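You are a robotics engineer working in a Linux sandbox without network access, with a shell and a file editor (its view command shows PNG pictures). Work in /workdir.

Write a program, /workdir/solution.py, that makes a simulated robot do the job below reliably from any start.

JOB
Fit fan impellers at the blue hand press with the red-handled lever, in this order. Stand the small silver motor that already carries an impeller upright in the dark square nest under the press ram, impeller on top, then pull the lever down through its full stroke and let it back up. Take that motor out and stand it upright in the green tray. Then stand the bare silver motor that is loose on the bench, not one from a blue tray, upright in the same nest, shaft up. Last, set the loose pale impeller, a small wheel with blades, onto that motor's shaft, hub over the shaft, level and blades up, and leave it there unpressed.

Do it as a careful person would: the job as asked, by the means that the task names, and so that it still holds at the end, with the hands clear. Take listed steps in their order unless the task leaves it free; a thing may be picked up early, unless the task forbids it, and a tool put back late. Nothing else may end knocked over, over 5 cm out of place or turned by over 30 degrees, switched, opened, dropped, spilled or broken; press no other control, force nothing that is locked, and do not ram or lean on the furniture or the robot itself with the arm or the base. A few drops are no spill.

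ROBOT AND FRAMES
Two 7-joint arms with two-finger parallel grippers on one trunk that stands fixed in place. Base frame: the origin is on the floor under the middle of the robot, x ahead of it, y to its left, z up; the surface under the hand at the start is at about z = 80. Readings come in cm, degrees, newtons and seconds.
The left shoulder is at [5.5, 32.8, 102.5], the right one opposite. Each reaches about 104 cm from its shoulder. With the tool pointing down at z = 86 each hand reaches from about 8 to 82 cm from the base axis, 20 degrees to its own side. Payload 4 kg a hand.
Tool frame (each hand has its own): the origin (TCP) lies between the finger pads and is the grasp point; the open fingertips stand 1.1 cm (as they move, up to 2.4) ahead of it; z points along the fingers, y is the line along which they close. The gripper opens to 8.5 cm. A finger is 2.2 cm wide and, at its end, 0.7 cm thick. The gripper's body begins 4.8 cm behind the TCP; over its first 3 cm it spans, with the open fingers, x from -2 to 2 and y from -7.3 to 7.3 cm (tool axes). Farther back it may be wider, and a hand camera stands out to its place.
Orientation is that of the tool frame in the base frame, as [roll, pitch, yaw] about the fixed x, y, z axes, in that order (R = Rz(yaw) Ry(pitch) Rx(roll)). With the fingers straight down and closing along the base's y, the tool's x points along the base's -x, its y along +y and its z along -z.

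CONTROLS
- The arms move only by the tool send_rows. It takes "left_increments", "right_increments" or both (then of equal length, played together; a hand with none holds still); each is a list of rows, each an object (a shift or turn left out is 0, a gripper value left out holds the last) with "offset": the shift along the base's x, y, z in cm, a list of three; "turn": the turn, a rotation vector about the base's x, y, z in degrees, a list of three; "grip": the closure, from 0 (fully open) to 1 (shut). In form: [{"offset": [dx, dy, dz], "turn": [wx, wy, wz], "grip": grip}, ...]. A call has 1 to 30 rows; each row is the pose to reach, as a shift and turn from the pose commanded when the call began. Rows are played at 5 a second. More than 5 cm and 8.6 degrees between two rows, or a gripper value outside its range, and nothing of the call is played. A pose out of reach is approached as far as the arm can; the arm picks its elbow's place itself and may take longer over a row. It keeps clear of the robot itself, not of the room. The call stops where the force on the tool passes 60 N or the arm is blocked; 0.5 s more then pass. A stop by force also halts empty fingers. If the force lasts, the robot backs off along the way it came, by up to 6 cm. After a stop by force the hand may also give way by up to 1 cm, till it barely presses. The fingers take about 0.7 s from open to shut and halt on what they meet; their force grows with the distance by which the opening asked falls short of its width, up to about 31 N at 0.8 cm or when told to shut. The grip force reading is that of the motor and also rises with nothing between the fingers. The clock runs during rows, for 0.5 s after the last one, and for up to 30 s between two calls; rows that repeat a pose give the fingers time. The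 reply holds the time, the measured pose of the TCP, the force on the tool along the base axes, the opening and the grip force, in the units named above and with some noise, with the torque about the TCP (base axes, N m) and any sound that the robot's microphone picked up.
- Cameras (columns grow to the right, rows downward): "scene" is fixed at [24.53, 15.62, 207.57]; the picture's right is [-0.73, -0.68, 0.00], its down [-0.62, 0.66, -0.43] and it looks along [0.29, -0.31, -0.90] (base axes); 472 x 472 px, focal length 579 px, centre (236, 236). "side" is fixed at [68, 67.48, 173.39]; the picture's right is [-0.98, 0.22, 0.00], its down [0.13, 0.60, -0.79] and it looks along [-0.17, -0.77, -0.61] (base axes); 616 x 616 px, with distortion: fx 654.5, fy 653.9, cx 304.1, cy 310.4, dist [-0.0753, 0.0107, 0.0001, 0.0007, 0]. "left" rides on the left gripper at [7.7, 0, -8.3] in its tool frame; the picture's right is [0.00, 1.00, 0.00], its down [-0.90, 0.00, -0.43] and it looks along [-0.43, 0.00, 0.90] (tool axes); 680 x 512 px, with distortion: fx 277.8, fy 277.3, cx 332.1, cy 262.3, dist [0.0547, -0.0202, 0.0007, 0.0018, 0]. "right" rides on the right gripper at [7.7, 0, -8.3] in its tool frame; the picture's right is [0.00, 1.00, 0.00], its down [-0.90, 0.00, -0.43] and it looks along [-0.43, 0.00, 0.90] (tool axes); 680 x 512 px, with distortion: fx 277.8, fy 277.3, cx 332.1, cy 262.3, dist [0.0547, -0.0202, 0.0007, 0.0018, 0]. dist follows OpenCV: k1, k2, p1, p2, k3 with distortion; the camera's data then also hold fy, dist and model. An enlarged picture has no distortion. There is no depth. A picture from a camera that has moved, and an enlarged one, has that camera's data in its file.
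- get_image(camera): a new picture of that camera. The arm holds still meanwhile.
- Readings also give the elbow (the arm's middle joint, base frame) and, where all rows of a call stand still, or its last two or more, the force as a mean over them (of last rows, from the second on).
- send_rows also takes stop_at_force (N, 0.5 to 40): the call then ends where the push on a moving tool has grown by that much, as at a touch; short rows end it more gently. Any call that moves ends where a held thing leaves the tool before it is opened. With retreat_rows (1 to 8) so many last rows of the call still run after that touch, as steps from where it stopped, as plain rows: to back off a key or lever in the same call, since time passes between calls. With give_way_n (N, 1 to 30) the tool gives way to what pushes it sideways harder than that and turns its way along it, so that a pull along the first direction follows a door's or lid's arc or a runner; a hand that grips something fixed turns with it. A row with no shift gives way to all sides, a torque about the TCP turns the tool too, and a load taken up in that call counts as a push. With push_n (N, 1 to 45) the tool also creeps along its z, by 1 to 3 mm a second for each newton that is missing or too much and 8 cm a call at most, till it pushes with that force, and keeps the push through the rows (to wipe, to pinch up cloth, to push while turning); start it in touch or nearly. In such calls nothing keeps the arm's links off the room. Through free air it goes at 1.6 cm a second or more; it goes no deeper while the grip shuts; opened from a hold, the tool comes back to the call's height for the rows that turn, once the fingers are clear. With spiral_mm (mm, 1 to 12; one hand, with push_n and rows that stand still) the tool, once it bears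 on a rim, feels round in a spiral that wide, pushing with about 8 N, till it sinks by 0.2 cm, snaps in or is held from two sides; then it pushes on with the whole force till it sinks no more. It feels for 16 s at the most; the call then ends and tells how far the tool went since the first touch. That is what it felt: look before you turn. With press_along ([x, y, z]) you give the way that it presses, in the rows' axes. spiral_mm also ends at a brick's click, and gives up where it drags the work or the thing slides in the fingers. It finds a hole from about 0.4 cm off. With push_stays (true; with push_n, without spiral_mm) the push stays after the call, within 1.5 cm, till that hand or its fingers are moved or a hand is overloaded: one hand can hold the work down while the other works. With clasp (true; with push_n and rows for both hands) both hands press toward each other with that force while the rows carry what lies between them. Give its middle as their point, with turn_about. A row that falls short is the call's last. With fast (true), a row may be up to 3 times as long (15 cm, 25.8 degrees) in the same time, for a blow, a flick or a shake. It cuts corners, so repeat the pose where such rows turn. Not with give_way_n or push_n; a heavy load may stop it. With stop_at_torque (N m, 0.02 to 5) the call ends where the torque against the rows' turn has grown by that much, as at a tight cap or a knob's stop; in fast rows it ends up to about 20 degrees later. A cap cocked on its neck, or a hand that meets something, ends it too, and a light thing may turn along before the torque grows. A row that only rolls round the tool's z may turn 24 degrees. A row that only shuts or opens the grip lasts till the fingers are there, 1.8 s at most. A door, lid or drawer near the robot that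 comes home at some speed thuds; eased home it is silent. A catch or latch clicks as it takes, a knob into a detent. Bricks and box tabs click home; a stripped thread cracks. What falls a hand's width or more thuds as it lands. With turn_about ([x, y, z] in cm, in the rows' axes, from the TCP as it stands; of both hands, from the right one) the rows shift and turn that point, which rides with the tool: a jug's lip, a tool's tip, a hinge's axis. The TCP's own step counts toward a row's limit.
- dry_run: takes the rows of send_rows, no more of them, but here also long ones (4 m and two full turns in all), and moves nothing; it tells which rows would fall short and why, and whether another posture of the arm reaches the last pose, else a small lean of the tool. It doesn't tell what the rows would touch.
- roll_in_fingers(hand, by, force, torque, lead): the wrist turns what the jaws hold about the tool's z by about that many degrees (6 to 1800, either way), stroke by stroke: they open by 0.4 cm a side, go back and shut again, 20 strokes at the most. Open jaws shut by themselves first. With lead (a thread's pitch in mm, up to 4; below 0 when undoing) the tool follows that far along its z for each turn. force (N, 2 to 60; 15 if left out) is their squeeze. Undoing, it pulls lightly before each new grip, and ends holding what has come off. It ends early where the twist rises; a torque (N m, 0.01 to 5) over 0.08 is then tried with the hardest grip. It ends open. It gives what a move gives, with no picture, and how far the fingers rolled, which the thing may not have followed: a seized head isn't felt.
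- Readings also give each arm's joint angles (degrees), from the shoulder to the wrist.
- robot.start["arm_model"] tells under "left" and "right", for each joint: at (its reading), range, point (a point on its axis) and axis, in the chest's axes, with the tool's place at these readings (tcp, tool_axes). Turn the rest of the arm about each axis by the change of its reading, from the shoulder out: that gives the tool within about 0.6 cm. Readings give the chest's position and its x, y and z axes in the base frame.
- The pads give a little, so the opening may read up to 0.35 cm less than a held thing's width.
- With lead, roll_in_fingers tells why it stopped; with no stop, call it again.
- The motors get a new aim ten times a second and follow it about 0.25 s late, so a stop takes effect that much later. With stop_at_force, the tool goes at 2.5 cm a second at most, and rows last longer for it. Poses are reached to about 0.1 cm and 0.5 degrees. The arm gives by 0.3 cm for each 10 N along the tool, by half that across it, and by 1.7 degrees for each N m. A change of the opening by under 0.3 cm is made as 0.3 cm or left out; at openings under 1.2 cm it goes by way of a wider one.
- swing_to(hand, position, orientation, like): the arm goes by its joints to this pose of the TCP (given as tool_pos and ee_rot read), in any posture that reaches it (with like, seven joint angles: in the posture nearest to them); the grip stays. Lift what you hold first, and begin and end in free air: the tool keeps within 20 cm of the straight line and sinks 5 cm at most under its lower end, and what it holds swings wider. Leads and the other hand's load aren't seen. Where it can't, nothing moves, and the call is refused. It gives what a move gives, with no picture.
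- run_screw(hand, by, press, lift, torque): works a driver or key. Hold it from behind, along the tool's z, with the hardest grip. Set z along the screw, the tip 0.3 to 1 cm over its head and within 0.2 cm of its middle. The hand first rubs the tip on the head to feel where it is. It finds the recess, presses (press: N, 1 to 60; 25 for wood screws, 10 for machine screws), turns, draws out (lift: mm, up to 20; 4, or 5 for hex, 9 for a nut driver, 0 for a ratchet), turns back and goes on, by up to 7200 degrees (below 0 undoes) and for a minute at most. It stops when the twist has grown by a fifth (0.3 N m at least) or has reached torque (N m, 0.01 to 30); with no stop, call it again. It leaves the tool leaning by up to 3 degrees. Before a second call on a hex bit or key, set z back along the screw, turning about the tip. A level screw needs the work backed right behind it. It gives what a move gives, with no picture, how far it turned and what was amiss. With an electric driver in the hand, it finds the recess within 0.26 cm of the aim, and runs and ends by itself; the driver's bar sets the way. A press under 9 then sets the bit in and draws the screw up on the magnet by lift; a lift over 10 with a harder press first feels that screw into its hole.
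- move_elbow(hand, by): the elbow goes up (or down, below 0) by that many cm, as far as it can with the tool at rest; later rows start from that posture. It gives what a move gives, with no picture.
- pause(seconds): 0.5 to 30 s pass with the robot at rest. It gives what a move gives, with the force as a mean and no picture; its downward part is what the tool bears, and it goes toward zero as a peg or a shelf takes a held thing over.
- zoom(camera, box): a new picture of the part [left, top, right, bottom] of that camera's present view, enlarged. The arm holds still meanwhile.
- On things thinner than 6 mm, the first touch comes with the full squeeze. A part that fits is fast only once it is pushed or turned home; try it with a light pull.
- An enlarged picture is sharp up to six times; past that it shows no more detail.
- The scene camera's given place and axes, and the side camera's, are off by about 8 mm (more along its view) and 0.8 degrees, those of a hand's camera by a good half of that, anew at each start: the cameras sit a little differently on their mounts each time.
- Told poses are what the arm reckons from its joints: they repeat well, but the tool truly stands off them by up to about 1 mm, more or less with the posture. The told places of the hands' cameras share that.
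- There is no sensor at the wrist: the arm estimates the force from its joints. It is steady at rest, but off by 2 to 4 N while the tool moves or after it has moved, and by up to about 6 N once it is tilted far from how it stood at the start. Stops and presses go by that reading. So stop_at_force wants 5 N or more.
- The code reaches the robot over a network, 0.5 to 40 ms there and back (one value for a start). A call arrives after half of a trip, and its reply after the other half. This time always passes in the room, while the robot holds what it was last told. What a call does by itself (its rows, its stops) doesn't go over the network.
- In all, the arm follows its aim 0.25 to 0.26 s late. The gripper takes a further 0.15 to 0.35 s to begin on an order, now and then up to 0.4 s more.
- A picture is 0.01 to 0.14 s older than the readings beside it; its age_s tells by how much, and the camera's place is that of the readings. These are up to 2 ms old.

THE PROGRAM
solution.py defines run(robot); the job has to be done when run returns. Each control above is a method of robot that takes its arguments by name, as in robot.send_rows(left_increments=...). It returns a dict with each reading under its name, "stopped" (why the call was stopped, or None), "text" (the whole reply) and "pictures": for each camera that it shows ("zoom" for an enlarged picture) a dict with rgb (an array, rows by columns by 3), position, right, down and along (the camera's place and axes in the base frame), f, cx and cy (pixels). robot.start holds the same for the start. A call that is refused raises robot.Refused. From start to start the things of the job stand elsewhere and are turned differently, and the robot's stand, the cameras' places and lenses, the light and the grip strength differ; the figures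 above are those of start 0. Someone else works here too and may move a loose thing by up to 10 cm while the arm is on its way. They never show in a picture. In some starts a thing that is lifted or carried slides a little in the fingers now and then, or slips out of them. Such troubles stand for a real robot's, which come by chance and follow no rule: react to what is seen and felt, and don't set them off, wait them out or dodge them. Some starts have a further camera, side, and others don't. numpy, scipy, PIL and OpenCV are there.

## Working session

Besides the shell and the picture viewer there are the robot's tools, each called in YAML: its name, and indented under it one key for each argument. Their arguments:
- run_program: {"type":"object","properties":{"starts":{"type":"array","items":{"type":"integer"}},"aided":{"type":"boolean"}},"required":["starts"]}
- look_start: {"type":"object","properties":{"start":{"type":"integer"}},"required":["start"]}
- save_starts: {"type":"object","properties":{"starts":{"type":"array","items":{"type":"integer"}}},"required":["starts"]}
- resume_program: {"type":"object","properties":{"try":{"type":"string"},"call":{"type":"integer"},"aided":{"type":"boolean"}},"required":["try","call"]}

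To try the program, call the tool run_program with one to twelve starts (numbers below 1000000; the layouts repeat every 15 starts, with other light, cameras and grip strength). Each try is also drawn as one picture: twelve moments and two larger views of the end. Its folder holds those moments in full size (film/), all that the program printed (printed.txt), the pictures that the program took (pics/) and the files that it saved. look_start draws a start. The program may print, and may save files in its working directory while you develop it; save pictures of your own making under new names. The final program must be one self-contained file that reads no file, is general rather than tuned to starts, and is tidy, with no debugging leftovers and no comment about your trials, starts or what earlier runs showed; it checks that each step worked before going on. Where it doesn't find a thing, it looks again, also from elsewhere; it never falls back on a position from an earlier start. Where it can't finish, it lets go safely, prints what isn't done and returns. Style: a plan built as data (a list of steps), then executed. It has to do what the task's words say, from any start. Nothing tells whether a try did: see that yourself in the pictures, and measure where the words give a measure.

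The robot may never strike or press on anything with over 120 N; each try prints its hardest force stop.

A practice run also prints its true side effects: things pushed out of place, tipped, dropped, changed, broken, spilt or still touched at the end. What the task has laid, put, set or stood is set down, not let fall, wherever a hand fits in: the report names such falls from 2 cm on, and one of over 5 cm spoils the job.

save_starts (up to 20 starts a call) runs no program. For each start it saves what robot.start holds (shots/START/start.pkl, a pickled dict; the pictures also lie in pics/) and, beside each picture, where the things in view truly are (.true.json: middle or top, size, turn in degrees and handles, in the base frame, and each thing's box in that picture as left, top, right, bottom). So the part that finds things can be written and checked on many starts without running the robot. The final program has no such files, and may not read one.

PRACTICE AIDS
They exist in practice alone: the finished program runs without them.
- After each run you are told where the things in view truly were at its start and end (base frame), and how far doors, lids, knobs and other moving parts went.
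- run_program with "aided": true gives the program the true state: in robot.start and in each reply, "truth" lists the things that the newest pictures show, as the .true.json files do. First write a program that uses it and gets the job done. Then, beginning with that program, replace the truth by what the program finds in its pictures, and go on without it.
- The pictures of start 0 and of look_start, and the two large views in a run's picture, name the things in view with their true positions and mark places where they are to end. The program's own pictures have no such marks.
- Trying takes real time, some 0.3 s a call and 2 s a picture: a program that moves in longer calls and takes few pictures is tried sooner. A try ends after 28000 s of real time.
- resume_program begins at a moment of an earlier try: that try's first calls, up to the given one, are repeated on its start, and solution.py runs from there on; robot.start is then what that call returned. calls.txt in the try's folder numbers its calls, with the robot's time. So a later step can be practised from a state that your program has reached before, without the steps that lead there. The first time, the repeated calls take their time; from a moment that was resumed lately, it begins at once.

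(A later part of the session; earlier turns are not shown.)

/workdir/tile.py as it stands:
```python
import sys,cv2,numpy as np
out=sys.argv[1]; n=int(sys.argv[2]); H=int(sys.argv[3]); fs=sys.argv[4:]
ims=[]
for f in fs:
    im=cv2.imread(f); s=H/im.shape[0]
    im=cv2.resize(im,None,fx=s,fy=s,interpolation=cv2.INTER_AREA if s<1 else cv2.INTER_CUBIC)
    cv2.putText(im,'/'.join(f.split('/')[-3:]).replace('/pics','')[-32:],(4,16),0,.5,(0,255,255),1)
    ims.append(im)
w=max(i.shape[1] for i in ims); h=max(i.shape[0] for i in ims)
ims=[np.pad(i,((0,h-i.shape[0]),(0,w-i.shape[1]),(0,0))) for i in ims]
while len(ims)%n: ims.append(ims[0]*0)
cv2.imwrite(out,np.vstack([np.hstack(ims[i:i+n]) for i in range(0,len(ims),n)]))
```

run_program:
  starts: [86,87,88,89,90,91,92,93,94,95,96,97]

```text
start 86: the program ran to its end; ended at 248 s after 151 calls; force stops 0; side effects: none; picture: runs/030_start86/film.png
truly, at the start (base frame, cm): motor with loose impeller middle [54.9, 22.8, 82.6], turned 72.0 degrees; arbor press nest top [68.0, 8.0, 83.8], turned -90.0 degrees; arbor press lever middle [74.5, 2.0, 116.3], turned to -0.0 degrees (shut 0.0, open 100.0); passed tray top [39.5, -21.6, 80.4], turned 87.0 degrees; untested small motor middle [54.5, 16.0, 82.6], turned -14.0 degrees; unchecked impeller middle [40.7, -1.4, 80.8], turned 124.0 degrees; impeller middle [54.9, 22.8, 85.5], slid to 0.0 (shut 0.0, open 0.5); motor reject tray middle [40.0, -47.3, 82.5], turned 0.0 degrees; passed tray middle [39.5, -21.6, 81.5], turned 87.0 degrees; motor tester ram middle [70.0, -25.0, 103.9], slid to 0.0 (shut 0.0, open 8.5); arbor press ram middle [68.0, 8.0, 106.5], slid to -0.0 (shut 0.0, open 6.0); motor tester power switch middle [67.5, -37.7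, 84.8], turned to 0.0 degrees (shut 0.0, open 70.0); motor tester start button middle [68.1, -43.0, 84.5], slid to -0.0 (shut 0.0, open 0.4)
truly, at the end (base frame, cm): motor with loose impeller middle [44.9, -13.4, 83.0], turned 58.0 degrees; arbor press nest top [68.0, 8.0, 83.8], turned -90.0 degrees; arbor press lever middle [74.5, 2.0, 116.3], turned to -0.0 degrees (shut 0.0, open 100.0); passed tray top [39.5, -21.6, 80.4], turned 87.0 degrees; untested small motor middle [68.1, 8.0, 86.4], turned -14.0 degrees; unchecked impeller middle [68.1, 8.0, 89.9], turned -159.0 degrees; arbor press ram middle [68.0, 8.0, 106.5], slid to 0.0 (shut 0.0, open 6.0); impeller middle [44.9, -13.4, 85.4], slid to 0.5 (shut 0.0, open 0.5); passed tray middle [39.5, -21.6, 81.5], turned 87.0 degrees; motor tester ram middle [70.0, -25.0, 103.9], slid to 0.0 (shut 0.0, open 8.5); motor bench tools drawer middle [42.0, -18.0, 69.0], slid to 0.0 (shut 0.0, open 35.2); to check tray middle [38.0, -72.3, 81.5], turned -90.0 degrees; motor reject tray middle [40.0, -47.3, 82.5], turned 0.0 degrees
truly, parts that move: arbor press lever turns from 0 (shut) to 100 (open) degrees: -0 at the start, -0 to 100 on the way, -0 at the end; impeller slides from 0 (shut) to 5 (open) mm: 0 at the start, 0 to 5 on the way, 5 at the end; motor tester ram slides from 0 (shut) to 85 (open) mm: 0 at the start, 0 to 0 on the way, 0 at the end; arbor press ram slides from 0 (shut) to 60 (open) mm: -0 at the start, -0 to 60 on the way, 0 at the end; motor tester power switch turns from 0 (shut) to 70 (open) degrees: 0 at the start, 0 to 0 on the way, 0 at the end; motor tester start button slides from 0 (shut) to 4 (open) mm: -0 at the start, -0 to -0 on the way, -0 at the end; impeller balancer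 power switch turns from 0 (shut) to 70 (open) degrees: 0 at the start, 0 to 0 on the way, 0 at the end; motor bench tools drawer slides from 0 (shut) to 352 (open) mm: 0 at the start, 0 to 0 on the way, 0 at the end
The job is done.

start 87: the program ran to its end; ended at 246 s after 148 calls; force stops 0; side effects: none; picture: runs/030_start87/film.png
truly, at the start (base frame, cm): motor with loose impeller middle [48.7, 25.9, 82.6], turned 24.0 degrees; arbor press nest top [68.0, 13.0, 83.8], turned -90.0 degrees; arbor press lever middle [74.5, 7.0, 116.3], turned to -0.0 degrees (shut 0.0, open 100.0); passed tray top [41.3, -24.1, 80.4], turned -95.0 degrees; untested small motor middle [51.1, 32.9, 82.6], turned -143.0 degrees; unchecked impeller middle [41.4, -5.9, 80.8], turned -26.0 degrees; impeller middle [48.7, 25.9, 85.5], slid to 0.0 (shut 0.0, open 0.5); passed tray middle [41.3, -24.1, 81.5], turned -95.0 degrees; motor reject tray middle [40.0, -46.2, 82.5], turned 0.0 degrees; motor tester ram middle [70.0, -20.0, 103.9], slid to 0.0 (shut 0.0, open 8.5); arbor press ram middle [68.0, 13.0, 106.5], slid to -0.0 (shut 0.0, open 6.0); motor tester power switch middle [67.5, -32.7, 84.8], turned to 0.0 degrees (shut 0.0, open 70.0); motor tester start button middle [68.1, -38.0, 84.5], slid to -0.0 (shut 0.0, open 0.4)
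truly, at the end (base frame, cm): motor with loose impeller middle [46.9, -16.1, 83.0], turned -56.0 degrees; arbor press nest top [68.0, 13.0, 83.8], turned -90.0 degrees; arbor press lever middle [74.5, 7.0, 116.3], turned to -0.0 degrees (shut 0.0, open 100.0); passed tray top [41.3, -24.1, 80.4], turned -95.0 degrees; untested small motor middle [68.0, 13.1, 86.4], turned 177.0 degrees; unchecked impeller middle [68.0, 13.0, 89.9], turned 51.0 degrees; arbor press ram middle [68.0, 13.0, 106.5], slid to 0.0 (shut 0.0, open 6.0); impeller middle [46.9, -16.1, 85.4], slid to 0.5 (shut 0.0, open 0.5); motor tester ram middle [70.0, -20.0, 103.9], slid to 0.0 (shut 0.0, open 8.5); to check tray middle [38.0, -71.2, 81.5], turned -90.0 degrees; motor bench tools drawer middle [42.0, -13.0, 69.0], slid to 0.0 (shut 0.0, open 35.2); motor reject tray middle [40.0, -46.2, 82.5], turned 0.0 degrees; passed tray middle [41.3, -24.1, 81.5], turned -95.0 degrees
truly, parts that move: arbor press lever turns from 0 (shut) to 100 (open) degrees: -0 at the start, -0 to 100 on the way, -0 at the end; impeller slides from 0 (shut) to 5 (open) mm: 0 at the start, 0 to 5 on the way, 5 at the end; motor tester ram slides from 0 (shut) to 85 (open) mm: 0 at the start, 0 to 0 on the way, 0 at the end; arbor press ram slides from 0 (shut) to 60 (open) mm: -0 at the start, -0 to 60 on the way, 0 at the end; motor tester power switch turns from 0 (shut) to 70 (open) degrees: 0 at the start, 0 to 0 on the way, 0 at the end; motor tester start button slides from 0 (shut) to 4 (open) mm: -0 at the start, -0 to -0 on the way, -0 at the end; impeller balancer power switch turns from 0 (shut) to 70 (open) degrees: 0 at the start, 0 to 0 on the way, 0 at the end; motor bench tools drawer slides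 from 0 (shut) to 352 (open) mm: 0 at the start, 0 to 0 on the way, 0 at the end
The job is done.

start 88: the program ran to its end; ended at 229 s after 142 calls; force stops 0; side effects: none; picture: runs/030_start88/film.png
truly, at the start (base frame, cm): motor with loose impeller middle [69.9, 17.5, 82.6], turned 60.0 degrees; arbor press nest top [78.0, 18.0, 83.8], turned -90.0 degrees; arbor press lever middle [84.5, 12.0, 116.3], turned to -0.0 degrees (shut 0.0, open 100.0); passed tray top [46.5, -20.0, 80.4], turned -168.0 degrees; untested small motor middle [63.2, 6.7, 82.6], turned -164.0 degrees; unchecked impeller middle [54.9, 1.1, 80.8], turned 97.0 degrees; motor reject tray middle [50.0, -41.2, 82.5], turned 0.0 degrees; passed tray middle [46.5, -20.0, 81.5], turned -168.0 degrees; arbor press ram middle [78.0, 18.0, 106.5], slid to -0.0 (shut 0.0, open 6.0)
truly, at the end (base frame, cm): motor with loose impeller middle [53.7, -13.5, 83.0], turned 78.0 degrees; arbor press nest top [78.0, 18.0, 83.8], turned -90.0 degrees; arbor press lever middle [84.5, 12.0, 116.3], turned to -0.0 degrees (shut 0.0, open 100.0); passed tray top [46.5, -20.0, 80.4], turned -169.0 degrees; untested small motor middle [77.9, 18.0, 86.4], turned -159.0 degrees; unchecked impeller middle [77.8, 18.0, 89.9], turned 97.0 degrees; arbor press ram middle [78.0, 18.0, 106.5], slid to 0.0 (shut 0.0, open 6.0); impeller middle [53.7, -13.5, 85.4], slid to 0.5 (shut 0.0, open 0.5); motor tester ram middle [80.0, -15.0, 103.9], slid to 0.0 (shut 0.0, open 8.5); motor bench tools drawer middle [52.0, -8.0, 69.0], slid to 0.0 (shut 0.0, open 35.2); passed tray middle [46.5, -20.0, 81.5], turned -169.0 degrees
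truly, parts that move: arbor press lever turns from 0 (shut) to 100 (open) degrees: -0 at the start, -0 to 100 on the way, -0 at the end; arbor press ram slides from 0 (shut) to 60 (open) mm: -0 at the start, -0 to 60 on the way, 0 at the end; impeller balancer power switch turns from 0 (shut) to 70 (open) degrees: 0 at the start, 0 to 0 on the way, 0 at the end; impeller slides from 0 (shut) to 5 (open) mm: 0 at the start, 0 to 5 on the way, 5 at the end; motor bench tools drawer slides from 0 (shut) to 352 (open) mm: 0 at the start, 0 to 0 on the way, 0 at the end; motor tester ram slides from 0 (shut) to 85 (open) mm: 0 at the start, 0 to 0 on the way, 0 at the end; motor tester power switch turns from 0 (shut) to 70 (open) degrees: 0 at the start, 0 to 0 on the way, 0 at the end; motor tester start button slides from 0 (shut) to 4 (open) mm: -0 at the start, -0 to -0 on the way, -0 at the end
The job is done.

start 89: the program ran to its end; ended at 243 s after 150 calls; force stops 0; side effects: none; picture: runs/030_start89/film.png
truly, at the start (base frame, cm): motor with loose impeller middle [66.6, 20.7, 82.6], turned -122.0 degrees; arbor press nest top [83.0, 13.0, 83.8], turned -90.0 degrees; arbor press lever middle [89.5, 7.0, 116.3], turned to -0.0 degrees (shut 0.0, open 100.0); passed tray top [57.6, -26.4, 80.4], turned 14.0 degrees; untested small motor middle [54.6, 21.7, 82.6], turned 120.0 degrees; unchecked impeller middle [54.6, -9.0, 80.8], turned 91.0 degrees; passed tray middle [57.6, -26.4, 81.5], turned 14.0 degrees; impeller middle [66.6, 20.7, 85.5], slid to 0.0 (shut 0.0, open 0.5); motor reject tray middle [58.4, -52.0, 82.5], turned 0.0 degrees
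truly, at the end (base frame, cm): motor with loose impeller middle [64.7, -19.7, 83.0], turned 169.0 degrees; arbor press nest top [83.0, 13.0, 83.8], turned -90.0 degrees; arbor press lever middle [89.5, 7.0, 116.3], turned to -0.0 degrees (shut 0.0, open 100.0); passed tray top [57.6, -26.4, 80.4], turned 14.0 degrees; untested small motor middle [83.1, 12.9, 86.4], turned 100.0 degrees; unchecked impeller middle [83.1, 12.9, 89.9], turned 93.0 degrees; arbor press ram middle [83.0, 13.0, 106.5], slid to 0.0 (shut 0.0, open 6.0); impeller middle [64.7, -19.7, 85.4], slid to 0.5 (shut 0.0, open 0.5); motor tester ram middle [85.0, -20.0, 103.9], slid to 0.0 (shut 0.0, open 8.5); motor bench tools drawer middle [57.0, -13.0, 69.0], slid to 0.0 (shut 0.0, open 35.2)
truly, parts that move: arbor press lever turns from 0 (shut) to 100 (open) degrees: -0 at the start, -0 to 99.8 on the way, -0 at the end; impeller slides from 0 (shut) to 5 (open) mm: 0 at the start, 0 to 5 on the way, 5 at the end; arbor press ram slides from 0 (shut) to 60 (open) mm: -0 at the start, -0 to 59.9 on the way, 0 at the end; motor bench tools drawer slides from 0 (shut) to 352 (open) mm: 0 at the start, 0 to 0 on the way, 0 at the end; motor tester ram slides from 0 (shut) to 85 (open) mm: 0 at the start, 0 to 0 on the way, 0 at the end; motor tester power switch turns from 0 (shut) to 70 (open) degrees: 0 at the start, 0 to 0 on the way, 0 at the end; motor tester start button slides from 0 (shut) to 4 (open) mm: -0 at the start, -0 to -0 on the way, -0 at the end
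The job is done.

start 90: the program ran to its end; ended at 407 s after 253 calls; force stops 0; side effects: none; picture: runs/030_start90/film.png
truly, at the start (base frame, cm): motor with loose impeller middle [56.9, 0.5, 82.6], turned 3.0 degrees; arbor press nest top [68.0, 3.0, 83.8], turned -90.0 degrees; arbor press lever middle [74.5, -3.0, 116.3], turned to -0.0 degrees (shut 0.0, open 100.0); passed tray top [49.2, -45.5, 80.4], turned -92.0 degrees; untested small motor middle [47.2, -18.0, 82.6], turned 145.0 degrees; unchecked impeller middle [40.6, -13.8, 80.8], turned 82.0 degrees; motor tester ram middle [70.0, -30.0, 103.9], slid to 0.0 (shut 0.0, open 8.5); passed tray middle [49.2, -45.5, 81.5], turned -92.0 degrees; motor tester power switch middle [67.5, -42.7, 84.8], turned to 0.0 degrees (shut 0.0, open 70.0); arbor press ram middle [68.0, 3.0, 106.5], slid to -0.0 (shut 0.0, open 6.0); motor tester start button middle [68.1, -48.0, 84.5], slid to -0.0 (shut 0.0, open 0.4)
truly, at the end (base frame, cm): motor with loose impeller middle [54.3, -37.3, 83.0], turned -47.0 degrees; arbor press nest top [68.0, 3.0, 83.8], turned -90.0 degrees; arbor press lever middle [74.5, -3.0, 116.3], turned to -0.0 degrees (shut 0.0, open 100.0); passed tray top [49.2, -45.5, 80.4], turned -92.0 degrees; untested small motor middle [67.9, 3.0, 86.4], turned 99.0 degrees; unchecked impeller middle [67.9, 3.0, 89.9], turned 149.0 degrees; arbor press ram middle [68.0, 3.0, 106.5], slid to 0.0 (shut 0.0, open 6.0); motor tester ram middle [70.0, -30.0, 103.9], slid to 0.0 (shut 0.0, open 8.5); motor bench tools drawer middle [42.0, -23.0, 69.0], slid to 0.0 (shut 0.0, open 35.2); motor reject tray middle [40.0, -68.3, 82.5], turned 0.0 degrees; impeller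 middle [54.3, -37.3, 85.4], slid to 0.5 (shut 0.0, open 0.5)
truly, parts that move: arbor press lever turns from 0 (shut) to 100 (open) degrees: -0 at the start, -0 to 100 on the way, -0 at the end; motor tester ram slides from 0 (shut) to 85 (open) mm: 0 at the start, 0 to 0 on the way, 0 at the end; motor tester power switch turns from 0 (shut) to 70 (open) degrees: 0 at the start, 0 to 0 on the way, 0 at the end; arbor press ram slides from 0 (shut) to 60 (open) mm: -0 at the start, -0 to 60 on the way, 0 at the end; motor tester start button slides from 0 (shut) to 4 (open) mm: -0 at the start, -0 to -0 on the way, -0 at the end; impeller balancer power switch turns from 0 (shut) to 70 (open) degrees: 0 at the start, 0 to 0 on the way, 0 at the end; impeller slides from 0 (shut) to 5 (open) mm: 0 at the start, 0 to 5 on the way, 5 at the end; motor bench tools drawer slides from 0 (shut) to 352 (open) mm: 0 at the start, 0 to 0 on the way, 0 at the end
Trouble while trying to stand the bare motor in the nest: the bare motor hangs askew in the fingers.
Trouble while trying to stand the bare motor in the nest: the bare motor is not as it was.
Trouble while trying to stand the bare motor in the nest: the arm was stopped: stopped in row 11 (left hand): the held thing left the tool; the commanded pose is now the measured one.
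The job is done.

start 91: the program ran to its end; ended at 237 s after 144 calls; force stops 0; side effects: none; picture: runs/030_start91/film.png
truly, at the start (base frame, cm): motor with loose impeller middle [65.6, 19.3, 82.6], turned 137.0 degrees; arbor press nest top [68.0, 8.0, 83.8], turned -90.0 degrees; arbor press lever middle [74.5, 2.0, 116.3], turned to -0.0 degrees (shut 0.0, open 100.0); passed tray top [37.9, -22.1, 80.4], turned 90.0 degrees; untested small motor middle [51.5, 6.1, 82.6], turned 90.0 degrees; unchecked impeller middle [39.9, -3.9, 80.8], turned -77.0 degrees; passed tray middle [37.9, -22.1, 81.5], turned 90.0 degrees; motor reject tray middle [40.0, -48.1, 82.5], turned 0.0 degrees; motor tester ram middle [70.0, -25.0, 103.9], slid to 0.0 (shut 0.0, open 8.5); arbor press ram middle [68.0, 8.0, 106.5], slid to -0.0 (shut 0.0, open 6.0); motor tester power switch middle [67.5, -37.7, 84.8], turned to 0.0 degrees (shut 0.0, open 70.0); impeller middle [65.6, 19.3, 85.5], slid to 0.0 (shut 0.0, open 0.5); motor tester start button middle [68.1, -43.0, 84.5], slid to -0.0 (shut 0.0, open 0.4)
truly, at the end (base frame, cm): motor with loose impeller middle [42.8, -13.7, 83.0], turned 125.0 degrees; arbor press nest top [68.0, 8.0, 83.8], turned -90.0 degrees; arbor press lever middle [74.5, 2.0, 116.3], turned to -0.0 degrees (shut 0.0, open 100.0); passed tray top [37.9, -22.1, 80.4], turned 90.0 degrees; untested small motor middle [68.0, 8.0, 86.4], turned 156.0 degrees; unchecked impeller middle [68.0, 8.0, 89.9], turned 0.0 degrees; arbor press ram middle [68.0, 8.0, 106.5], slid to 0.0 (shut 0.0, open 6.0); impeller middle [42.8, -13.7, 85.4], slid to 0.5 (shut 0.0, open 0.5); motor tester ram middle [70.0, -25.0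, 103.9], slid to 0.0 (shut 0.0, open 8.5); passed tray middle [37.9, -22.1, 81.5], turned 90.0 degrees; motor bench tools drawer middle [42.0, -18.0, 69.0], slid to 0.0 (shut 0.0, open 35.2); to check tray middle [38.0, -73.1, 81.5], turned -90.0 degrees; motor reject tray middle [40.0, -48.1, 82.5], turned 0.0 degrees
truly, parts that move: arbor press lever turns from 0 (shut) to 100 (open) degrees: -0 at the start, -0 to 100 on the way, -0 at the end; motor tester ram slides from 0 (shut) to 85 (open) mm: 0 at the start, 0 to 0 on the way, 0 at the end; arbor press ram slides from 0 (shut) to 60 (open) mm: -0 at the start, -0 to 60 on the way, 0 at the end; motor tester power switch turns from 0 (shut) to 70 (open) degrees: 0 at the start, 0 to 0 on the way, 0 at the end; impeller slides from 0 (shut) to 5 (open) mm: 0 at the start, 0 to 5 on the way, 5 at the end; motor tester start button slides from 0 (shut) to 4 (open) mm: -0 at the start, -0 to -0 on the way, -0 at the end; impeller balancer power switch turns from 0 (shut) to 70 (open) degrees: 0 at the start, 0 to 0 on the way, 0 at the end; motor bench tools drawer slides from 0 (shut) to 352 (open) mm: 0 at the start, 0 to 0 on the way, 0 at the end
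The job is done.

start 92: the program ran to its end; ended at 600 s after 328 calls; force stops 0; side effects: pcb passed was pushed out of place; picture: runs/030_start92/film.png
truly, at the start (base frame, cm): motor with loose impeller middle [56.8, 9.9, 82.6], turned 165.0 degrees; arbor press nest top [68.0, 3.0, 83.8], turned -90.0 degrees; arbor press lever middle [74.5, -3.0, 116.3], turned to -0.0 degrees (shut 0.0, open 100.0); passed tray top [50.0, -42.3, 80.4], turned -102.0 degrees; untested small motor middle [64.5, -7.0, 82.6], turned 7.0 degrees; unchecked impeller middle [50.0, -22.0, 80.8], turned -64.0 degrees; motor tester ram middle [70.0, -30.0, 103.9], slid to 0.0 (shut 0.0, open 8.5); passed tray middle [50.0, -42.3, 81.5], turned -102.0 degrees; impeller middle [56.8, 9.9, 85.5], slid to 0.0 (shut 0.0, open 0.5); motor tester power switch middle [67.5, -42.7, 84.8], turned to 0.0 degrees (shut 0.0, open 70.0); arbor press ram middle [68.0, 3.0, 106.5], slid to -0.0 (shut 0.0, open 6.0); motor tester start button middle [68.1, -48.0, 84.5], slid to -0.0 (shut 0.0, open 0.4)
truly, at the end (base frame, cm): motor with loose impeller middle [36.7, -32.9, 83.0], turned -162.0 degrees; arbor press nest top [68.0, 3.0, 83.8], turned -90.0 degrees; arbor press lever middle [74.5, -3.0, 116.3], turned to -0.0 degrees (shut 0.0, open 100.0); passed tray top [42.6, -40.3, 80.4], turned -83.0 degrees; untested small motor middle [67.9, 3.0, 86.4], turned 20.0 degrees; unchecked impeller middle [67.9, 3.0, 89.9], turned -22.0 degrees; arbor press ram middle [68.0, 3.0, 106.5], slid to 0.0 (shut 0.0, open 6.0); motor tester ram middle [70.0, -30.0, 103.9], slid to 0.0 (shut 0.0, open 8.5); motor bench tools drawer middle [42.0, -23.0, 69.0],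 slid to 0.0 (shut 0.0, open 35.2); motor reject tray middle [40.0, -68.7, 82.5], turned 0.0 degrees; impeller middle [36.7, -32.9, 85.4], slid to 0.5 (shut 0.0, open 0.5)
truly, parts that move: arbor press lever turns from 0 (shut) to 100 (open) degrees: -0 at the start, -0 to 100 on the way, -0 at the end; motor tester ram slides from 0 (shut) to 85 (open) mm: 0 at the start, 0 to 0 on the way, 0 at the end; impeller slides from 0 (shut) to 5 (open) mm: 0 at the start, 0 to 5 on the way, 5 at the end; motor tester power switch turns from 0 (shut) to 70 (open) degrees: 0 at the start, 0 to 0 on the way, 0 at the end; arbor press ram slides from 0 (shut) to 60 (open) mm: -0 at the start, -0 to 60 on the way, 0 at the end; motor tester start button slides from 0 (shut) to 4 (open) mm: -0 at the start, -0 to -0 on the way, -0 at the end; impeller balancer power switch turns from 0 (shut) to 70 (open) degrees: 0 at the start, 0 to 0 on the way, 0 at the end; motor bench tools drawer slides from 0 (shut) to 352 (open) mm: 0 at the start, 0 to 0 on the way, 0 at the end
Trouble while trying to stand that motor in the green tray: the arm was stopped: stopped in row 25 (left hand): the held thing left the tool; the commanded pose is now the measured one.
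Trouble while trying to stand that motor in the green tray: the arm was stopped: stopped in row 10 (left hand): the held thing left the tool; the commanded pose is now the measured one.
Trouble while trying to stand that motor in the green tray: the pressed motor is not seen in the fingers.
The job is done.

start 93: the program ran to its end; ended at 519 s after 274 calls; force stops 0; side effects: none; picture: runs/030_start93/film.png
truly, at the start (base frame, cm): motor with loose impeller middle [51.6, 8.8, 82.6], turned -58.0 degrees; arbor press nest top [68.0, 8.0, 83.8], turned -90.0 degrees; arbor press lever middle [74.5, 2.0, 116.3], turned to -0.0 degrees (shut 0.0, open 100.0); passed tray top [39.9, -24.6, 80.4], turned -136.0 degrees; untested small motor middle [44.6, 20.5, 82.6], turned 142.0 degrees; unchecked impeller middle [45.3, -3.3, 80.8], turned 5.0 degrees; passed tray middle [39.9, -24.6, 81.5], turned -136.0 degrees; motor tester ram middle [70.0, -25.0, 103.9], slid to 0.0 (shut 0.0, open 8.5); motor reject tray middle [40.0, -51.1, 82.5], turned 0.0 degrees; impeller middle [51.6, 8.8, 85.5], slid to 0.0 (shut 0.0, open 0.5); arbor press ram middle [68.0, 8.0, 106.5], slid to -0.0 (shut 0.0, open 6.0); motor tester power switch middle [67.5, -37.7, 84.8], turned to 0.0 degrees (shut 0.0, open 70.0); motor tester start button middle [68.1, -43.0, 84.5], slid to -0.0 (shut 0.0, open 0.4)
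truly, at the end (base frame, cm): motor with loose impeller middle [49.4, -22.3, 83.0], turned -135.0 degrees; arbor press nest top [68.0, 8.0, 83.8], turned -90.0 degrees; arbor press lever middle [74.5, 2.0, 116.3], turned to -0.0 degrees (shut 0.0, open 100.0); passed tray top [39.9, -24.6, 80.4], turned -136.0 degrees; untested small motor middle [68.1, 8.0, 86.4], turned 91.0 degrees; unchecked impeller middle [68.0, 8.0, 89.9], turned 72.0 degrees; arbor press ram middle [68.0, 8.0, 106.5], slid to 0.0 (shut 0.0, open 6.0); impeller middle [49.4, -22.3, 85.4], slid to 0.5 (shut 0.0, open 0.5); motor tester ram middle [70.0, -25.0, 103.9], slid to 0.0 (shut 0.0, open 8.5); motor bench tools drawer middle [42.0, -18.0, 69.0], slid to 0.0 (shut 0.0, open 35.2); passed tray middle [39.9, -24.6, 81.5], turned -136.0 degrees; motor reject tray middle [40.0, -51.1, 82.5], turned 0.0 degrees; to check tray middle [38.0, -76.1, 81.5], turned -90.0 degrees
truly, parts that move: arbor press lever turns from 0 (shut) to 100 (open) degrees: -0 at the start, -0 to 100 on the way, -0 at the end; motor tester ram slides from 0 (shut) to 85 (open) mm: 0 at the start, 0 to 0 on the way, 0 at the end; impeller slides from 0 (shut) to 5 (open) mm: 0 at the start, 0 to 5 on the way, 5 at the end; arbor press ram slides from 0 (shut) to 60 (open) mm: -0 at the start, -0 to 60 on the way, 0 at the end; motor tester power switch turns from 0 (shut) to 70 (open) degrees: 0 at the start, 0 to 0 on the way, 0 at the end; motor tester start button slides from 0 (shut) to 4 (open) mm: -0 at the start, -0 to -0 on the way, -0 at the end; impeller balancer power switch turns from 0 (shut) to 70 (open) degrees: 0 at the start, 0 to 0 on the way, 0 at the end; motor bench tools drawer slides from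 0 (shut) to 352 (open) mm: 0 at the start, 0 to 0 on the way, 0 at the end
Trouble while trying to stand that motor in the green tray: the arm was stopped: stopped in row 15 (left hand): the held thing left the tool; the commanded pose is now the measured one.
Trouble while trying to stand that motor in the green tray: the arm was stopped: stopped in row 5 (left hand): the held thing left the tool; the commanded pose is now the measured one.
Trouble while trying to stand that motor in the green tray: the arm was stopped: stopped in row 7 (left hand): the held thing left the tool; the commanded pose is now the measured one.
Trouble while trying to stand that motor in the green tray: the arm fell short of its aim.
Trouble while getting clear: the arm fell short of its aim.
The job is done.

start 94: the program ran to its end; ended at 335 s after 200 calls; force stops 0; side effects: pcb passed was pushed out of place; picture: runs/030_start94/film.png
truly, at the start (base frame, cm): motor with loose impeller middle [59.3, 27.4, 82.6], turned 174.0 degrees; arbor press nest top [68.0, 8.0, 83.8], turned -90.0 degrees; arbor press lever middle [74.5, 2.0, 116.3], turned to -0.0 degrees (shut 0.0, open 100.0); passed tray top [35.1, -25.1, 80.4], turned 153.0 degrees; untested small motor middle [43.4, -8.0, 82.6], turned -25.0 degrees; unchecked impeller middle [50.0, -0.7, 80.8], turned 171.0 degrees; passed tray middle [35.1, -25.1, 81.5], turned 153.0 degrees; motor reject tray middle [40.0, -47.8, 82.5], turned 0.0 degrees; motor tester ram middle [70.0, -25.0, 103.9], slid to 0.0 (shut 0.0, open 8.5); impeller middle [59.3, 27.4, 85.5], slid to 0.0 (shut 0.0, open 0.5); arbor press ram middle [68.0, 8.0, 106.5], slid to -0.0 (shut 0.0, open 6.0); motor tester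 power switch middle [67.5, -37.7, 84.8], turned to 0.0 degrees (shut 0.0, open 70.0); motor tester start button middle [68.1, -43.0, 84.5], slid to -0.0 (shut 0.0, open 0.4)
truly, at the end (base frame, cm): motor with loose impeller middle [34.2, -30.6, 83.0], turned 70.0 degrees; arbor press nest top [68.0, 8.0, 83.8], turned -90.0 degrees; arbor press lever middle [74.5, 2.0, 116.3], turned to -0.0 degrees (shut 0.0, open 100.0); passed tray top [27.9, -31.4, 80.4], turned 138.0 degrees; untested small motor middle [68.0, 8.1, 86.4], turned 55.0 degrees; unchecked impeller middle [68.0, 8.1, 89.9], turned 148.0 degrees; arbor press ram middle [68.0, 8.0, 106.5], slid to 0.0 (shut 0.0, open 6.0); motor tester ram middle [70.0, -25.0, 103.9], slid to 0.0 (shut 0.0, open 8.5); motor bench tools drawer middle [42.0, -18.0, 69.0], slid to 0.0 (shut 0.0, open 35.2); to check tray middle [38.0, -72.8, 81.5], turned -90.0 degrees; motor reject tray middle [39.8, -51.5, 82.5], turned 8.0 degrees; impeller middle [34.2, -30.6, 85.4], slid to 0.5 (shut 0.0, open 0.5)
truly, parts that move: arbor press lever turns from 0 (shut) to 100 (open) degrees: -0 at the start, -0 to 100 on the way, -0 at the end; motor tester ram slides from 0 (shut) to 85 (open) mm: 0 at the start, 0 to 0 on the way, 0 at the end; impeller slides from 0 (shut) to 5 (open) mm: 0 at the start, 0 to 5 on the way, 5 at the end; arbor press ram slides from 0 (shut) to 60 (open) mm: -0 at the start, -0 to 60 on the way, 0 at the end; motor tester power switch turns from 0 (shut) to 70 (open) degrees: 0 at the start, 0 to 0 on the way, 0 at the end; motor tester start button slides from 0 (shut) to 4 (open) mm: -0 at the start, -0 to -0 on the way, -0 at the end; impeller balancer power switch turns from 0 (shut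) to 70 (open) degrees: 0 at the start, 0 to 0 on the way, 0 at the end; motor bench tools drawer slides from 0 (shut) to 352 (open) mm: 0 at the start, 0 to 0 on the way, 0 at the end
Trouble while trying to stand that motor in the green tray: the tray is not where it was.
The job is done.

start 95: the program ran to its end; ended at 260 s after 163 calls; force stops 0; side effects: none; picture: runs/030_start95/film.png
truly, at the start (base frame, cm): motor with loose impeller middle [60.0, 19.8, 82.6], turned -91.0 degrees; arbor press nest top [73.0, 13.0, 83.8], turned -90.0 degrees; arbor press lever middle [79.5, 7.0, 116.3], turned to -0.0 degrees (shut 0.0, open 100.0); passed tray top [36.9, -6.4, 80.4], turned 83.0 degrees; untested small motor middle [40.8, 12.5, 82.6], turned 114.0 degrees; unchecked impeller middle [54.9, -0.2, 80.8], turned 118.0 degrees; motor reject tray middle [45.0, -44.3, 82.5], turned 0.0 degrees; impeller middle [60.0, 19.8, 85.5], slid to 0.0 (shut 0.0, open 0.5); motor tester ram middle [75.0, -20.0, 103.9], slid to 0.0 (shut 0.0, open 8.5); arbor press ram middle [73.0, 13.0, 106.5], slid to -0.0 (shut 0.0, open 6.0); passed tray middle [36.9, -6.4, 81.5], turned 83.0 degrees; motor tester power switch middle [72.5, -32.7, 84.8], turned to 0.0 degrees (shut 0.0, open 70.0)
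truly, at the end (base frame, cm): motor with loose impeller middle [41.6, -8.5, 83.0], turned 176.0 degrees; arbor press nest top [73.0, 13.0, 83.8], turned -90.0 degrees; arbor press lever middle [79.5, 7.0, 116.3], turned to -0.0 degrees (shut 0.0, open 100.0); passed tray top [36.9, -6.4, 80.4], turned 82.0 degrees; untested small motor middle [72.9, 13.0, 86.4], turned -162.0 degrees; unchecked impeller middle [73.0, 13.0, 89.9], turned -126.0 degrees; arbor press ram middle [73.0, 13.0, 106.5], slid to 0.0 (shut 0.0, open 6.0); impeller middle [41.6, -8.5, 85.4], slid to 0.5 (shut 0.0, open 0.5); passed tray middle [36.9, -6.4, 81.5], turned 82.0 degrees; motor tester ram middle [75.0, -20.0, 103.9], slid to 0.0 (shut 0.0, open 8.5); motor bench tools drawer middle [47.0, -13.0, 69.0], slid to 0.0 (shut 0.0, open 35.2); to check tray middle [43.0, -69.3, 81.5], turned -90.0 degrees
truly, parts that move: arbor press lever turns from 0 (shut) to 100 (open) degrees: -0 at the start, -0 to 100 on the way, -0 at the end; impeller slides from 0 (shut) to 5 (open) mm: 0 at the start, 0 to 5 on the way, 5 at the end; motor tester ram slides from 0 (shut) to 85 (open) mm: 0 at the start, 0 to 0 on the way, 0 at the end; arbor press ram slides from 0 (shut) to 60 (open) mm: -0 at the start, -0 to 60 on the way, 0 at the end; motor tester power switch turns from 0 (shut) to 70 (open) degrees: 0 at the start, 0 to 0 on the way, 0 at the end; impeller balancer power switch turns from 0 (shut) to 70 (open) degrees: 0 at the start, 0 to 0 on the way, 0 at the end; motor bench tools drawer slides from 0 (shut) to 352 (open) mm: 0 at the start, 0 to 0 on the way, 0 at the end; motor tester start button slides from 0 (shut) to 4 (open) mm: -0 at the start, -0 to -0 on the way, -0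 at the end
Trouble while trying to set the loose impeller on its shaft: the arm was stopped: stopped in row 17 (left hand): the held thing left the tool; the commanded pose is now the measured one.
The job is done.

start 96: the program ran to its end; ended at 246 s after 150 calls; force stops 0; side effects: none; picture: runs/030_start96/film.png
truly, at the start (base frame, cm): motor with loose impeller middle [55.2, 13.2, 82.6], turned -124.0 degrees; arbor press nest top [68.0, 8.0, 83.8], turned -90.0 degrees; arbor press lever middle [74.5, 2.0, 116.3], turned to -0.0 degrees (shut 0.0, open 100.0); passed tray top [43.4, -40.5, 80.4], turned -118.0 degrees; untested small motor middle [45.5, -2.4, 82.6], turned 126.0 degrees; unchecked impeller middle [44.8, -15.0, 80.8], turned -134.0 degrees; passed tray middle [43.4, -40.5, 81.5], turned -118.0 degrees; motor tester ram middle [70.0, -25.0, 103.9], slid to 0.0 (shut 0.0, open 8.5); impeller middle [55.2, 13.2, 85.5], slid to 0.0 (shut 0.0, open 0.5); arbor press ram middle [68.0, 8.0, 106.5], slid to -0.0 (shut 0.0, open 6.0); motor tester power switch middle [67.5, -37.7, 84.8], turned to 0.0 degrees (shut 0.0, open 70.0); motor tester start button middle [68.1, -43.0, 84.5], slid to -0.0 (shut 0.0, open 0.4); motor reject tray middle [40.0, -64.3, 82.5], turned 0.0 degrees
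truly, at the end (base frame, cm): motor with loose impeller middle [46.7, -32.6, 83.0], turned -164.0 degrees; arbor press nest top [68.0, 8.0, 83.8], turned -90.0 degrees; arbor press lever middle [74.5, 2.0, 116.3], turned to -0.0 degrees (shut 0.0, open 100.0); passed tray top [43.4, -40.5, 80.4], turned -118.0 degrees; untested small motor middle [68.0, 8.1, 86.4], turned 104.0 degrees; unchecked impeller middle [68.0, 8.1, 89.9], turned -97.0 degrees; arbor press ram middle [68.0, 8.0, 106.5], slid to 0.0 (shut 0.0, open 6.0); motor tester ram middle [70.0, -25.0, 103.9], slid to 0.0 (shut 0.0, open 8.5); motor reject tray middle [40.0, -64.3, 82.5], turned 0.0 degrees; motor bench tools drawer middle [42.0, -18.0, 69.0], slid to 0.0 (shut 0.0, open 35.2); impeller middle [46.7, -32.6, 85.4], slid to 0.5 (shut 0.0, open 0.5)
truly, parts that move: arbor press lever turns from 0 (shut) to 100 (open) degrees: -0 at the start, -0 to 100 on the way, -0 at the end; motor tester ram slides from 0 (shut) to 85 (open) mm: 0 at the start, 0 to 0 on the way, 0 at the end; impeller slides from 0 (shut) to 5 (open) mm: 0 at the start, 0 to 5 on the way, 5 at the end; arbor press ram slides from 0 (shut) to 60 (open) mm: -0 at the start, -0 to 60 on the way, 0 at the end; motor tester power switch turns from 0 (shut) to 70 (open) degrees: 0 at the start, 0 to 0 on the way, 0 at the end; motor tester start button slides from 0 (shut) to 4 (open) mm: -0 at the start, -0 to -0 on the way, -0 at the end; impeller balancer power switch turns from 0 (shut) to 70 (open) degrees: 0 at the start, 0 to 0 on the way, 0 at the end; motor bench tools drawer slides from 0 (shut) to 352 (open) mm: 0 at the start, 0 to 0 on the way, 0 at the end
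The job is done.

start 97: the program ran to its end; ended at 225 s after 141 calls; force stops 0; side effects: none; picture: runs/030_start97/film.png
truly, at the start (base frame, cm): motor with loose impeller middle [59.3, 14.0, 82.6], turned 149.0 degrees; arbor press nest top [73.0, 13.0, 83.8], turned -90.0 degrees; arbor press lever middle [79.5, 7.0, 116.3], turned to -0.0 degrees (shut 0.0, open 100.0); passed tray top [43.7, -15.3, 80.4], turned 135.0 degrees; untested small motor middle [66.4, -2.2, 82.6], turned -148.0 degrees; unchecked impeller middle [46.5, 4.6, 80.8], turned -154.0 degrees; motor reject tray middle [45.0, -41.9, 82.5], turned 0.0 degrees; passed tray middle [43.7, -15.3, 81.5], turned 135.0 degrees; impeller middle [59.3, 14.0, 85.5], slid to 0.0 (shut 0.0, open 0.5); motor tester ram middle [75.0, -20.0, 103.9], slid to 0.0 (shut 0.0, open 8.5); arbor press ram middle [73.0, 13.0, 106.5], slid to -0.0 (shut 0.0, open 6.0); motor tester power switch middle [72.5, -32.7, 84.8], turned to 0.0 degrees (shut 0.0, open 70.0)
truly, at the end (base frame, cm): motor with loose impeller middle [53.2, -17.8, 83.0], turned 160.0 degrees; arbor press nest top [73.0, 13.0, 83.8], turned -90.0 degrees; arbor press lever middle [79.5, 7.0, 116.3], turned to -0.0 degrees (shut 0.0, open 100.0); passed tray top [43.7, -15.3, 80.4], turned 135.0 degrees; untested small motor middle [73.0, 13.0, 86.4], turned -148.0 degrees; unchecked impeller middle [72.9, 13.0, 89.9], turned -86.0 degrees; arbor press ram middle [73.0, 13.0, 106.5], slid to 0.0 (shut 0.0, open 6.0); impeller middle [53.2, -17.8, 85.4], slid to 0.5 (shut 0.0, open 0.5); passed tray middle [43.7, -15.3, 81.5], turned 135.0 degrees; motor tester ram middle [75.0, -20.0, 103.9],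 slid to 0.0 (shut 0.0, open 8.5); motor bench tools drawer middle [47.0, -13.0, 69.0], slid to 0.0 (shut 0.0, open 35.2); to check tray middle [43.0, -66.9, 81.5], turned -90.0 degrees
truly, parts that move: arbor press lever turns from 0 (shut) to 100 (open) degrees: -0 at the start, -0 to 100 on the way, -0 at the end; impeller slides from 0 (shut) to 5 (open) mm: 0 at the start, 0 to 5 on the way, 5 at the end; motor tester ram slides from 0 (shut) to 85 (open) mm: 0 at the start, 0 to 0 on the way, 0 at the end; arbor press ram slides from 0 (shut) to 60 (open) mm: -0 at the start, -0 to 60 on the way, 0 at the end; motor tester power switch turns from 0 (shut) to 70 (open) degrees: 0 at the start, 0 to 0 on the way, 0 at the end; impeller balancer power switch turns from 0 (shut) to 70 (open) degrees: 0 at the start, 0 to 0 on the way, 0 at the end; motor bench tools drawer slides from 0 (shut) to 352 (open) mm: 0 at the start, 0 to 0 on the way, 0 at the end; motor tester start button slides from 0 (shut) to 4 (open) mm: -0 at the start, -0 to -0 on the way, -0 at the end
The job is done.
```

```bash
cd /workdir; cat runs/030_start94/printed.txt; grep -n "tray\|TROUBLE\|DONE\|TAKEN\|LETGO\|>>\|STOP" runs/030_start94/log.txt | cut -c1-200; echo; grep -n "tray\|TROUBLE\|DONE\|TAKEN\|LETGO\|>>\|STOP" runs/030_start92/log.txt | cut -c1-200
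```

```text
Trouble while trying to stand that motor in the green tray: the tray is not where it was.
The job is done.
12:35 tray 0.69 0.67 [35.13 -25.05 80.04] 153.66
13:35 DONE look over the bench
16:67 TAKEN motor with the loose impeller 70 2.70 2.73
21:78 LETGO
24:86 DONE stand the motor that carries an impeller in the nest
28:110 >> heard: thud
34:132 DONE pull the lever through its stroke and let it back up
37:143 TAKEN pressed motor 70 5.00 5.08
38:152 tray check 0.18 0.50 54
39:152 tray gone
40:152 tray 0.57 0.35 [32.13 -29.06 80.03] 148.68
41:157 tray check 0.16 0.74 47
42:157 tray gone
43:157 tray 0.50 0.40 [27.66 -31.60 80.03] 137.65
44:157 TROUBLE the tray is not where it was [36.91 -25.64 89.55 -78.35] 69.90 5.04 ['move', 'put', 'carry', 'renew']
46:170 LETGO
50:201 tray 0.46 0.33 [28.41 -31.28 80.03] 141.37
51:213 tray 0.69 0.46 [27.81 -31.37 80.03] 137.93
54:237 tray check 0.54 0.09 64
55:244 TAKEN pressed motor 70 5.00 5.04
56:250 tray check 0.37 0.04 38
61:257 LETGO
64:263 tray check 0.35 0.06 48
65:263 DONE stand that motor in the green tray
68:270 tray check 0.51 0.05 84
69:275 TAKEN bare motor 70 2.75 2.73
74:290 LETGO
77:296 DONE stand the bare motor in the nest
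80:309 TAKEN impeller 66 2.05 5.13
87:326 LETGO
90:333 DONE set the loose impeller on its shaft
91:335 DONE take the hand away

12:33 tray 0.83 0.64 [49.93 -42.38 80.04] 77.58
13:33 DONE look over the bench
16:64 TAKEN motor with the loose impeller 70 2.70 2.71
21:80 LETGO
24:88 DONE stand the motor that carries an impeller in the nest
28:111 >> heard: thud
34:132 DONE pull the lever through its stroke and let it back up
37:142 TAKEN pressed motor 70 5.00 5.16
38:148 STOP stopped in row 25 (left hand): the held thing left the tool; the commanded pose is now the measured one 1 [55.24 -24.70 87.00] 2.88
39:148 TROUBLE the arm was stopped: stopped in row 25 (left hand): the held thing left the tool; the commanded pose is now the measured one [55.24 -24.70 87.00 -20.14] 69.90 2.88 ['move', 'put', 'carr
40:148 LETGO
52:210 tray 0.83 0.63 [49.93 -42.37 80.08] 77.59
55:220 tray check 0.51 0.11 18
58:244 TAKEN fallen pressed motor 25 2.94 2.64
61:251 LETGO
66:269 tray check 0.42 0.41 19
67:281 TAKEN fallen pressed motor -10 3.37 2.68
68:287 STOP stopped in row 10 (left hand): the held thing left the tool; the commanded pose is now the measured one 1 [49.60 2.04 85.20] 0.00
69:287 TROUBLE the arm was stopped: stopped in row 10 (left hand): the held thing left the tool; the commanded pose is now the measured one [49.60 2.04 85.20 21.09] 33.90 0.00 ['move', 'put', 'turn_up
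70:287 LETGO
78:330 TAKEN fallen pressed motor 66 2.34 2.68
83:338 LETGO
89:382 TAKEN fallen pressed motor -10 3.37 2.68
94:395 LETGO
99:427 tray check 0.63 0.08 86
100:433 TAKEN pressed motor 70 5.00 5.16
101:440 tray check 0.50 0.05 71
103:441 TROUBLE the pressed motor is not seen in the fingers [46.69 -32.51 89.70 -70.62] 70.10 4.99 ['move', 'put', 'set_down', 'in_hand']
105:457 LETGO
112:470 tray check 0.15 0.55 36
113:470 tray gone
114:470 tray 0.54 0.53 [42.56 -40.68 80.08] 97.16
117:480 TAKEN pressed motor 70 5.00 5.04
118:483 tray check 0.48 0.13 54
123:491 LETGO
127:497 tray check 0.46 0.11 55
128:497 DONE stand that motor in the green tray
133:512 TAKEN bare motor 70 5.95 0.32
138:519 LETGO
144:537 TAKEN bare motor 70 2.75 2.64
149:548 LETGO
152:558 DONE stand the bare motor in the nest
155:566 tray check 0.67 0.28 43
156:572 TAKEN impeller 66 2.05 5.04
163:590 LETGO
166:598 DONE set the loose impeller on its shaft
167:600 DONE take the hand away
```

View /workdir/runs/030_start94/film.png

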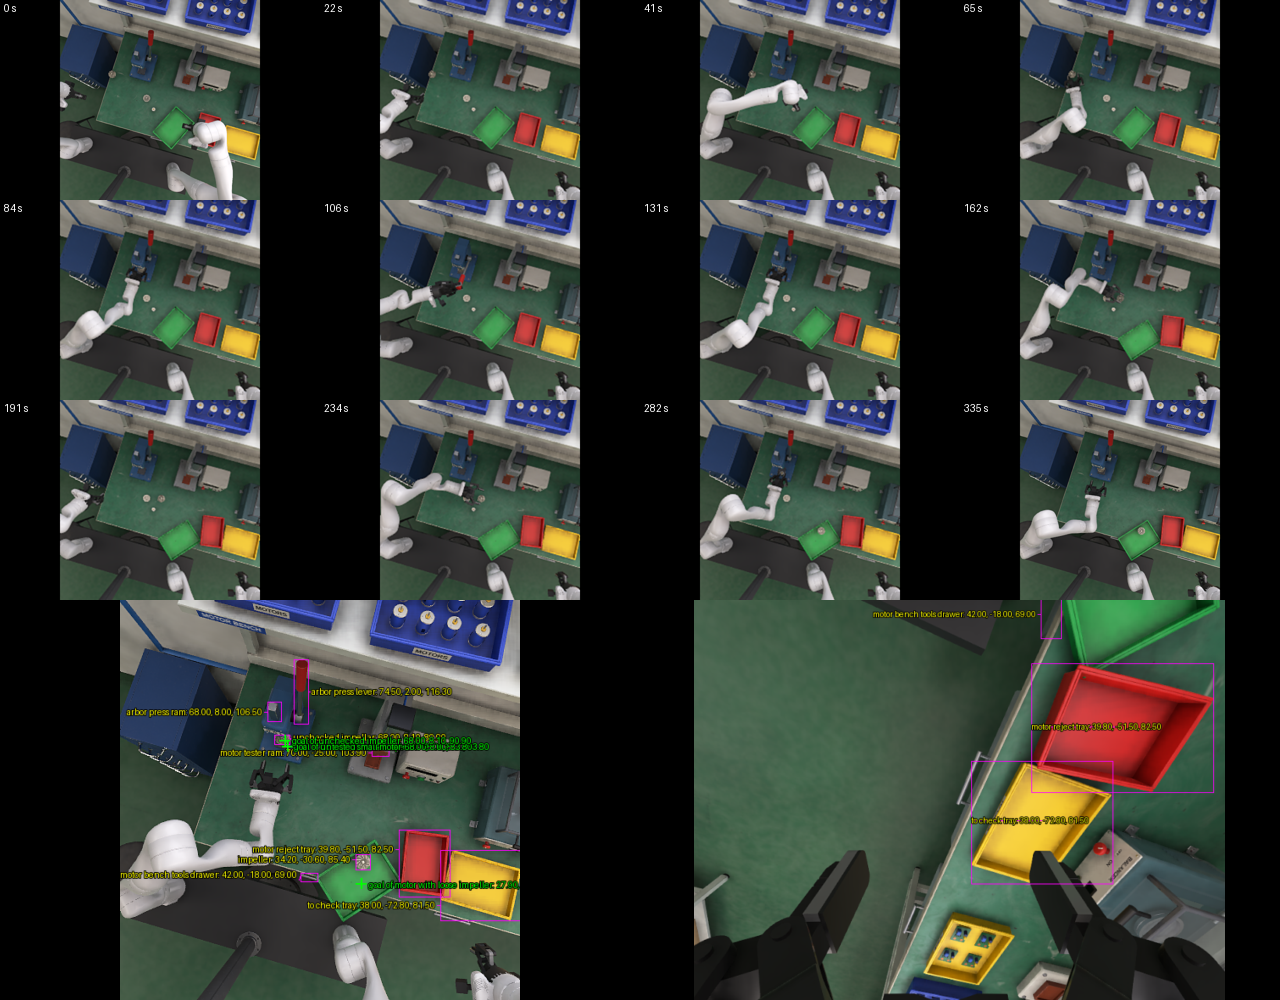

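```bash
cd /workdir; cat dev/pics.py; sed -n 30,50p runs/030_start94/log.txt | cut -c1-200; grep -n "" runs/030_start94/calls.txt | sed -n 85,112p | cut -c1-250; python dev/pics.py 030_start94 136 172 3 400
```

```text
"""pics.py run t0 t1 [ncols H]: tile the pictures taken between those robot times"""
import sys,glob,os,subprocess
run,t0,t1=sys.argv[1],float(sys.argv[2]),float(sys.argv[3])
calls=[l.split() for l in open(f'/workdir/runs/{run}/calls.txt') if l.split()[-1] in('zoom','get_image')]
fs=[f for f in sorted(glob.glob(f'/workdir/runs/{run}/pics/*.png'),key=lambda f:int(os.path.basename(f).split('_')[0])) if not os.path.basename(f).startswith('000')]
sel=[(c[0],c[1],f) for c,f in zip(calls,fs) if t0<=float(c[1])<=t1]
print([(a,b,os.path.basename(f)) for a,b,f in sel])
subprocess.run(['python','/workdir/tile.py','/workdir/v/t.png',*(sys.argv[4:] or ['3','380']),*[s[2] for s in sel]])
111 lever 102 100.20 11.07
113 lever 105 101.01 26.51
132 motor with the loose impeller 0.71 [67.93 8.07 83.35] 42.19 0.04
132 wheel height -0.49
132 DONE pull the lever through its stroke and let it back up
136 pressed motor 0.71 [67.90 8.09 83.84] 42.20 0.16
136    snapped pressed motor [67.92 8.09 83.83]
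143 TAKEN pressed motor 70 5.00 5.08
152 tray check 0.18 0.50 54
152 tray gone
152 tray 0.57 0.35 [32.13 -29.06 80.03] 148.68
157 tray check 0.16 0.74 47
157 tray gone
157 tray 0.50 0.40 [27.66 -31.60 80.03] 137.65
157 TROUBLE the tray is not where it was [36.91 -25.64 89.55 -78.35] 69.90 5.04 ['move', 'put', 'carry', 'renew']
163 no fit pressed motor [51.92 -10.76 82.04]
170 LETGO
174 candidate pressed motor 0.88 [52.25 -10.75 80.13]
175 pressed motor 0.69 [52.15 -11.07 80.03] 18.97 0.10
175    snapped pressed motor [52.16 -11.07 80.03]
201 tray 0.46 0.33 [28.41 -31.28 80.03] 141.37
85:85 156.8 s get_image
86:86 162.4 s send_rows
87:87 163.4 s pause
88:88 163.4 s zoom
89:89 169.9 s send_rows
90:90 171.1 s send_rows
91:91 173.1 s send_rows
92:92 174.1 s pause
93:93 174.2 s get_image
94:94 175.4 s pause
95:95 175.4 s zoom
96:96 178.9 s send_rows
97:97 180.9 s swing_to
98:98 182.8 s swing_to
99:99 184.7 s swing_to
100:100 188.5 s send_rows
101:101 189.6 s send_rows
102:102 191.1 s swing_to
103:103 192.4 s send_rows
104:104 193.5 s pause
105:105 193.5 s get_image
106:106 196.2 s send_rows
107:107 197.2 s pause
108:108 197.3 s get_image
109:109 199.9 s send_rows
110:110 201.0 s pause
111:111 201.0 s get_image
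112:112 204.6 s send_rows
[('75', '136.2', '093_zoom.png'), ('82', '152.3', '102_left.png'), ('85', '156.8', '105_left.png'), ('88', '163.4', '109_zoom.png')]
```

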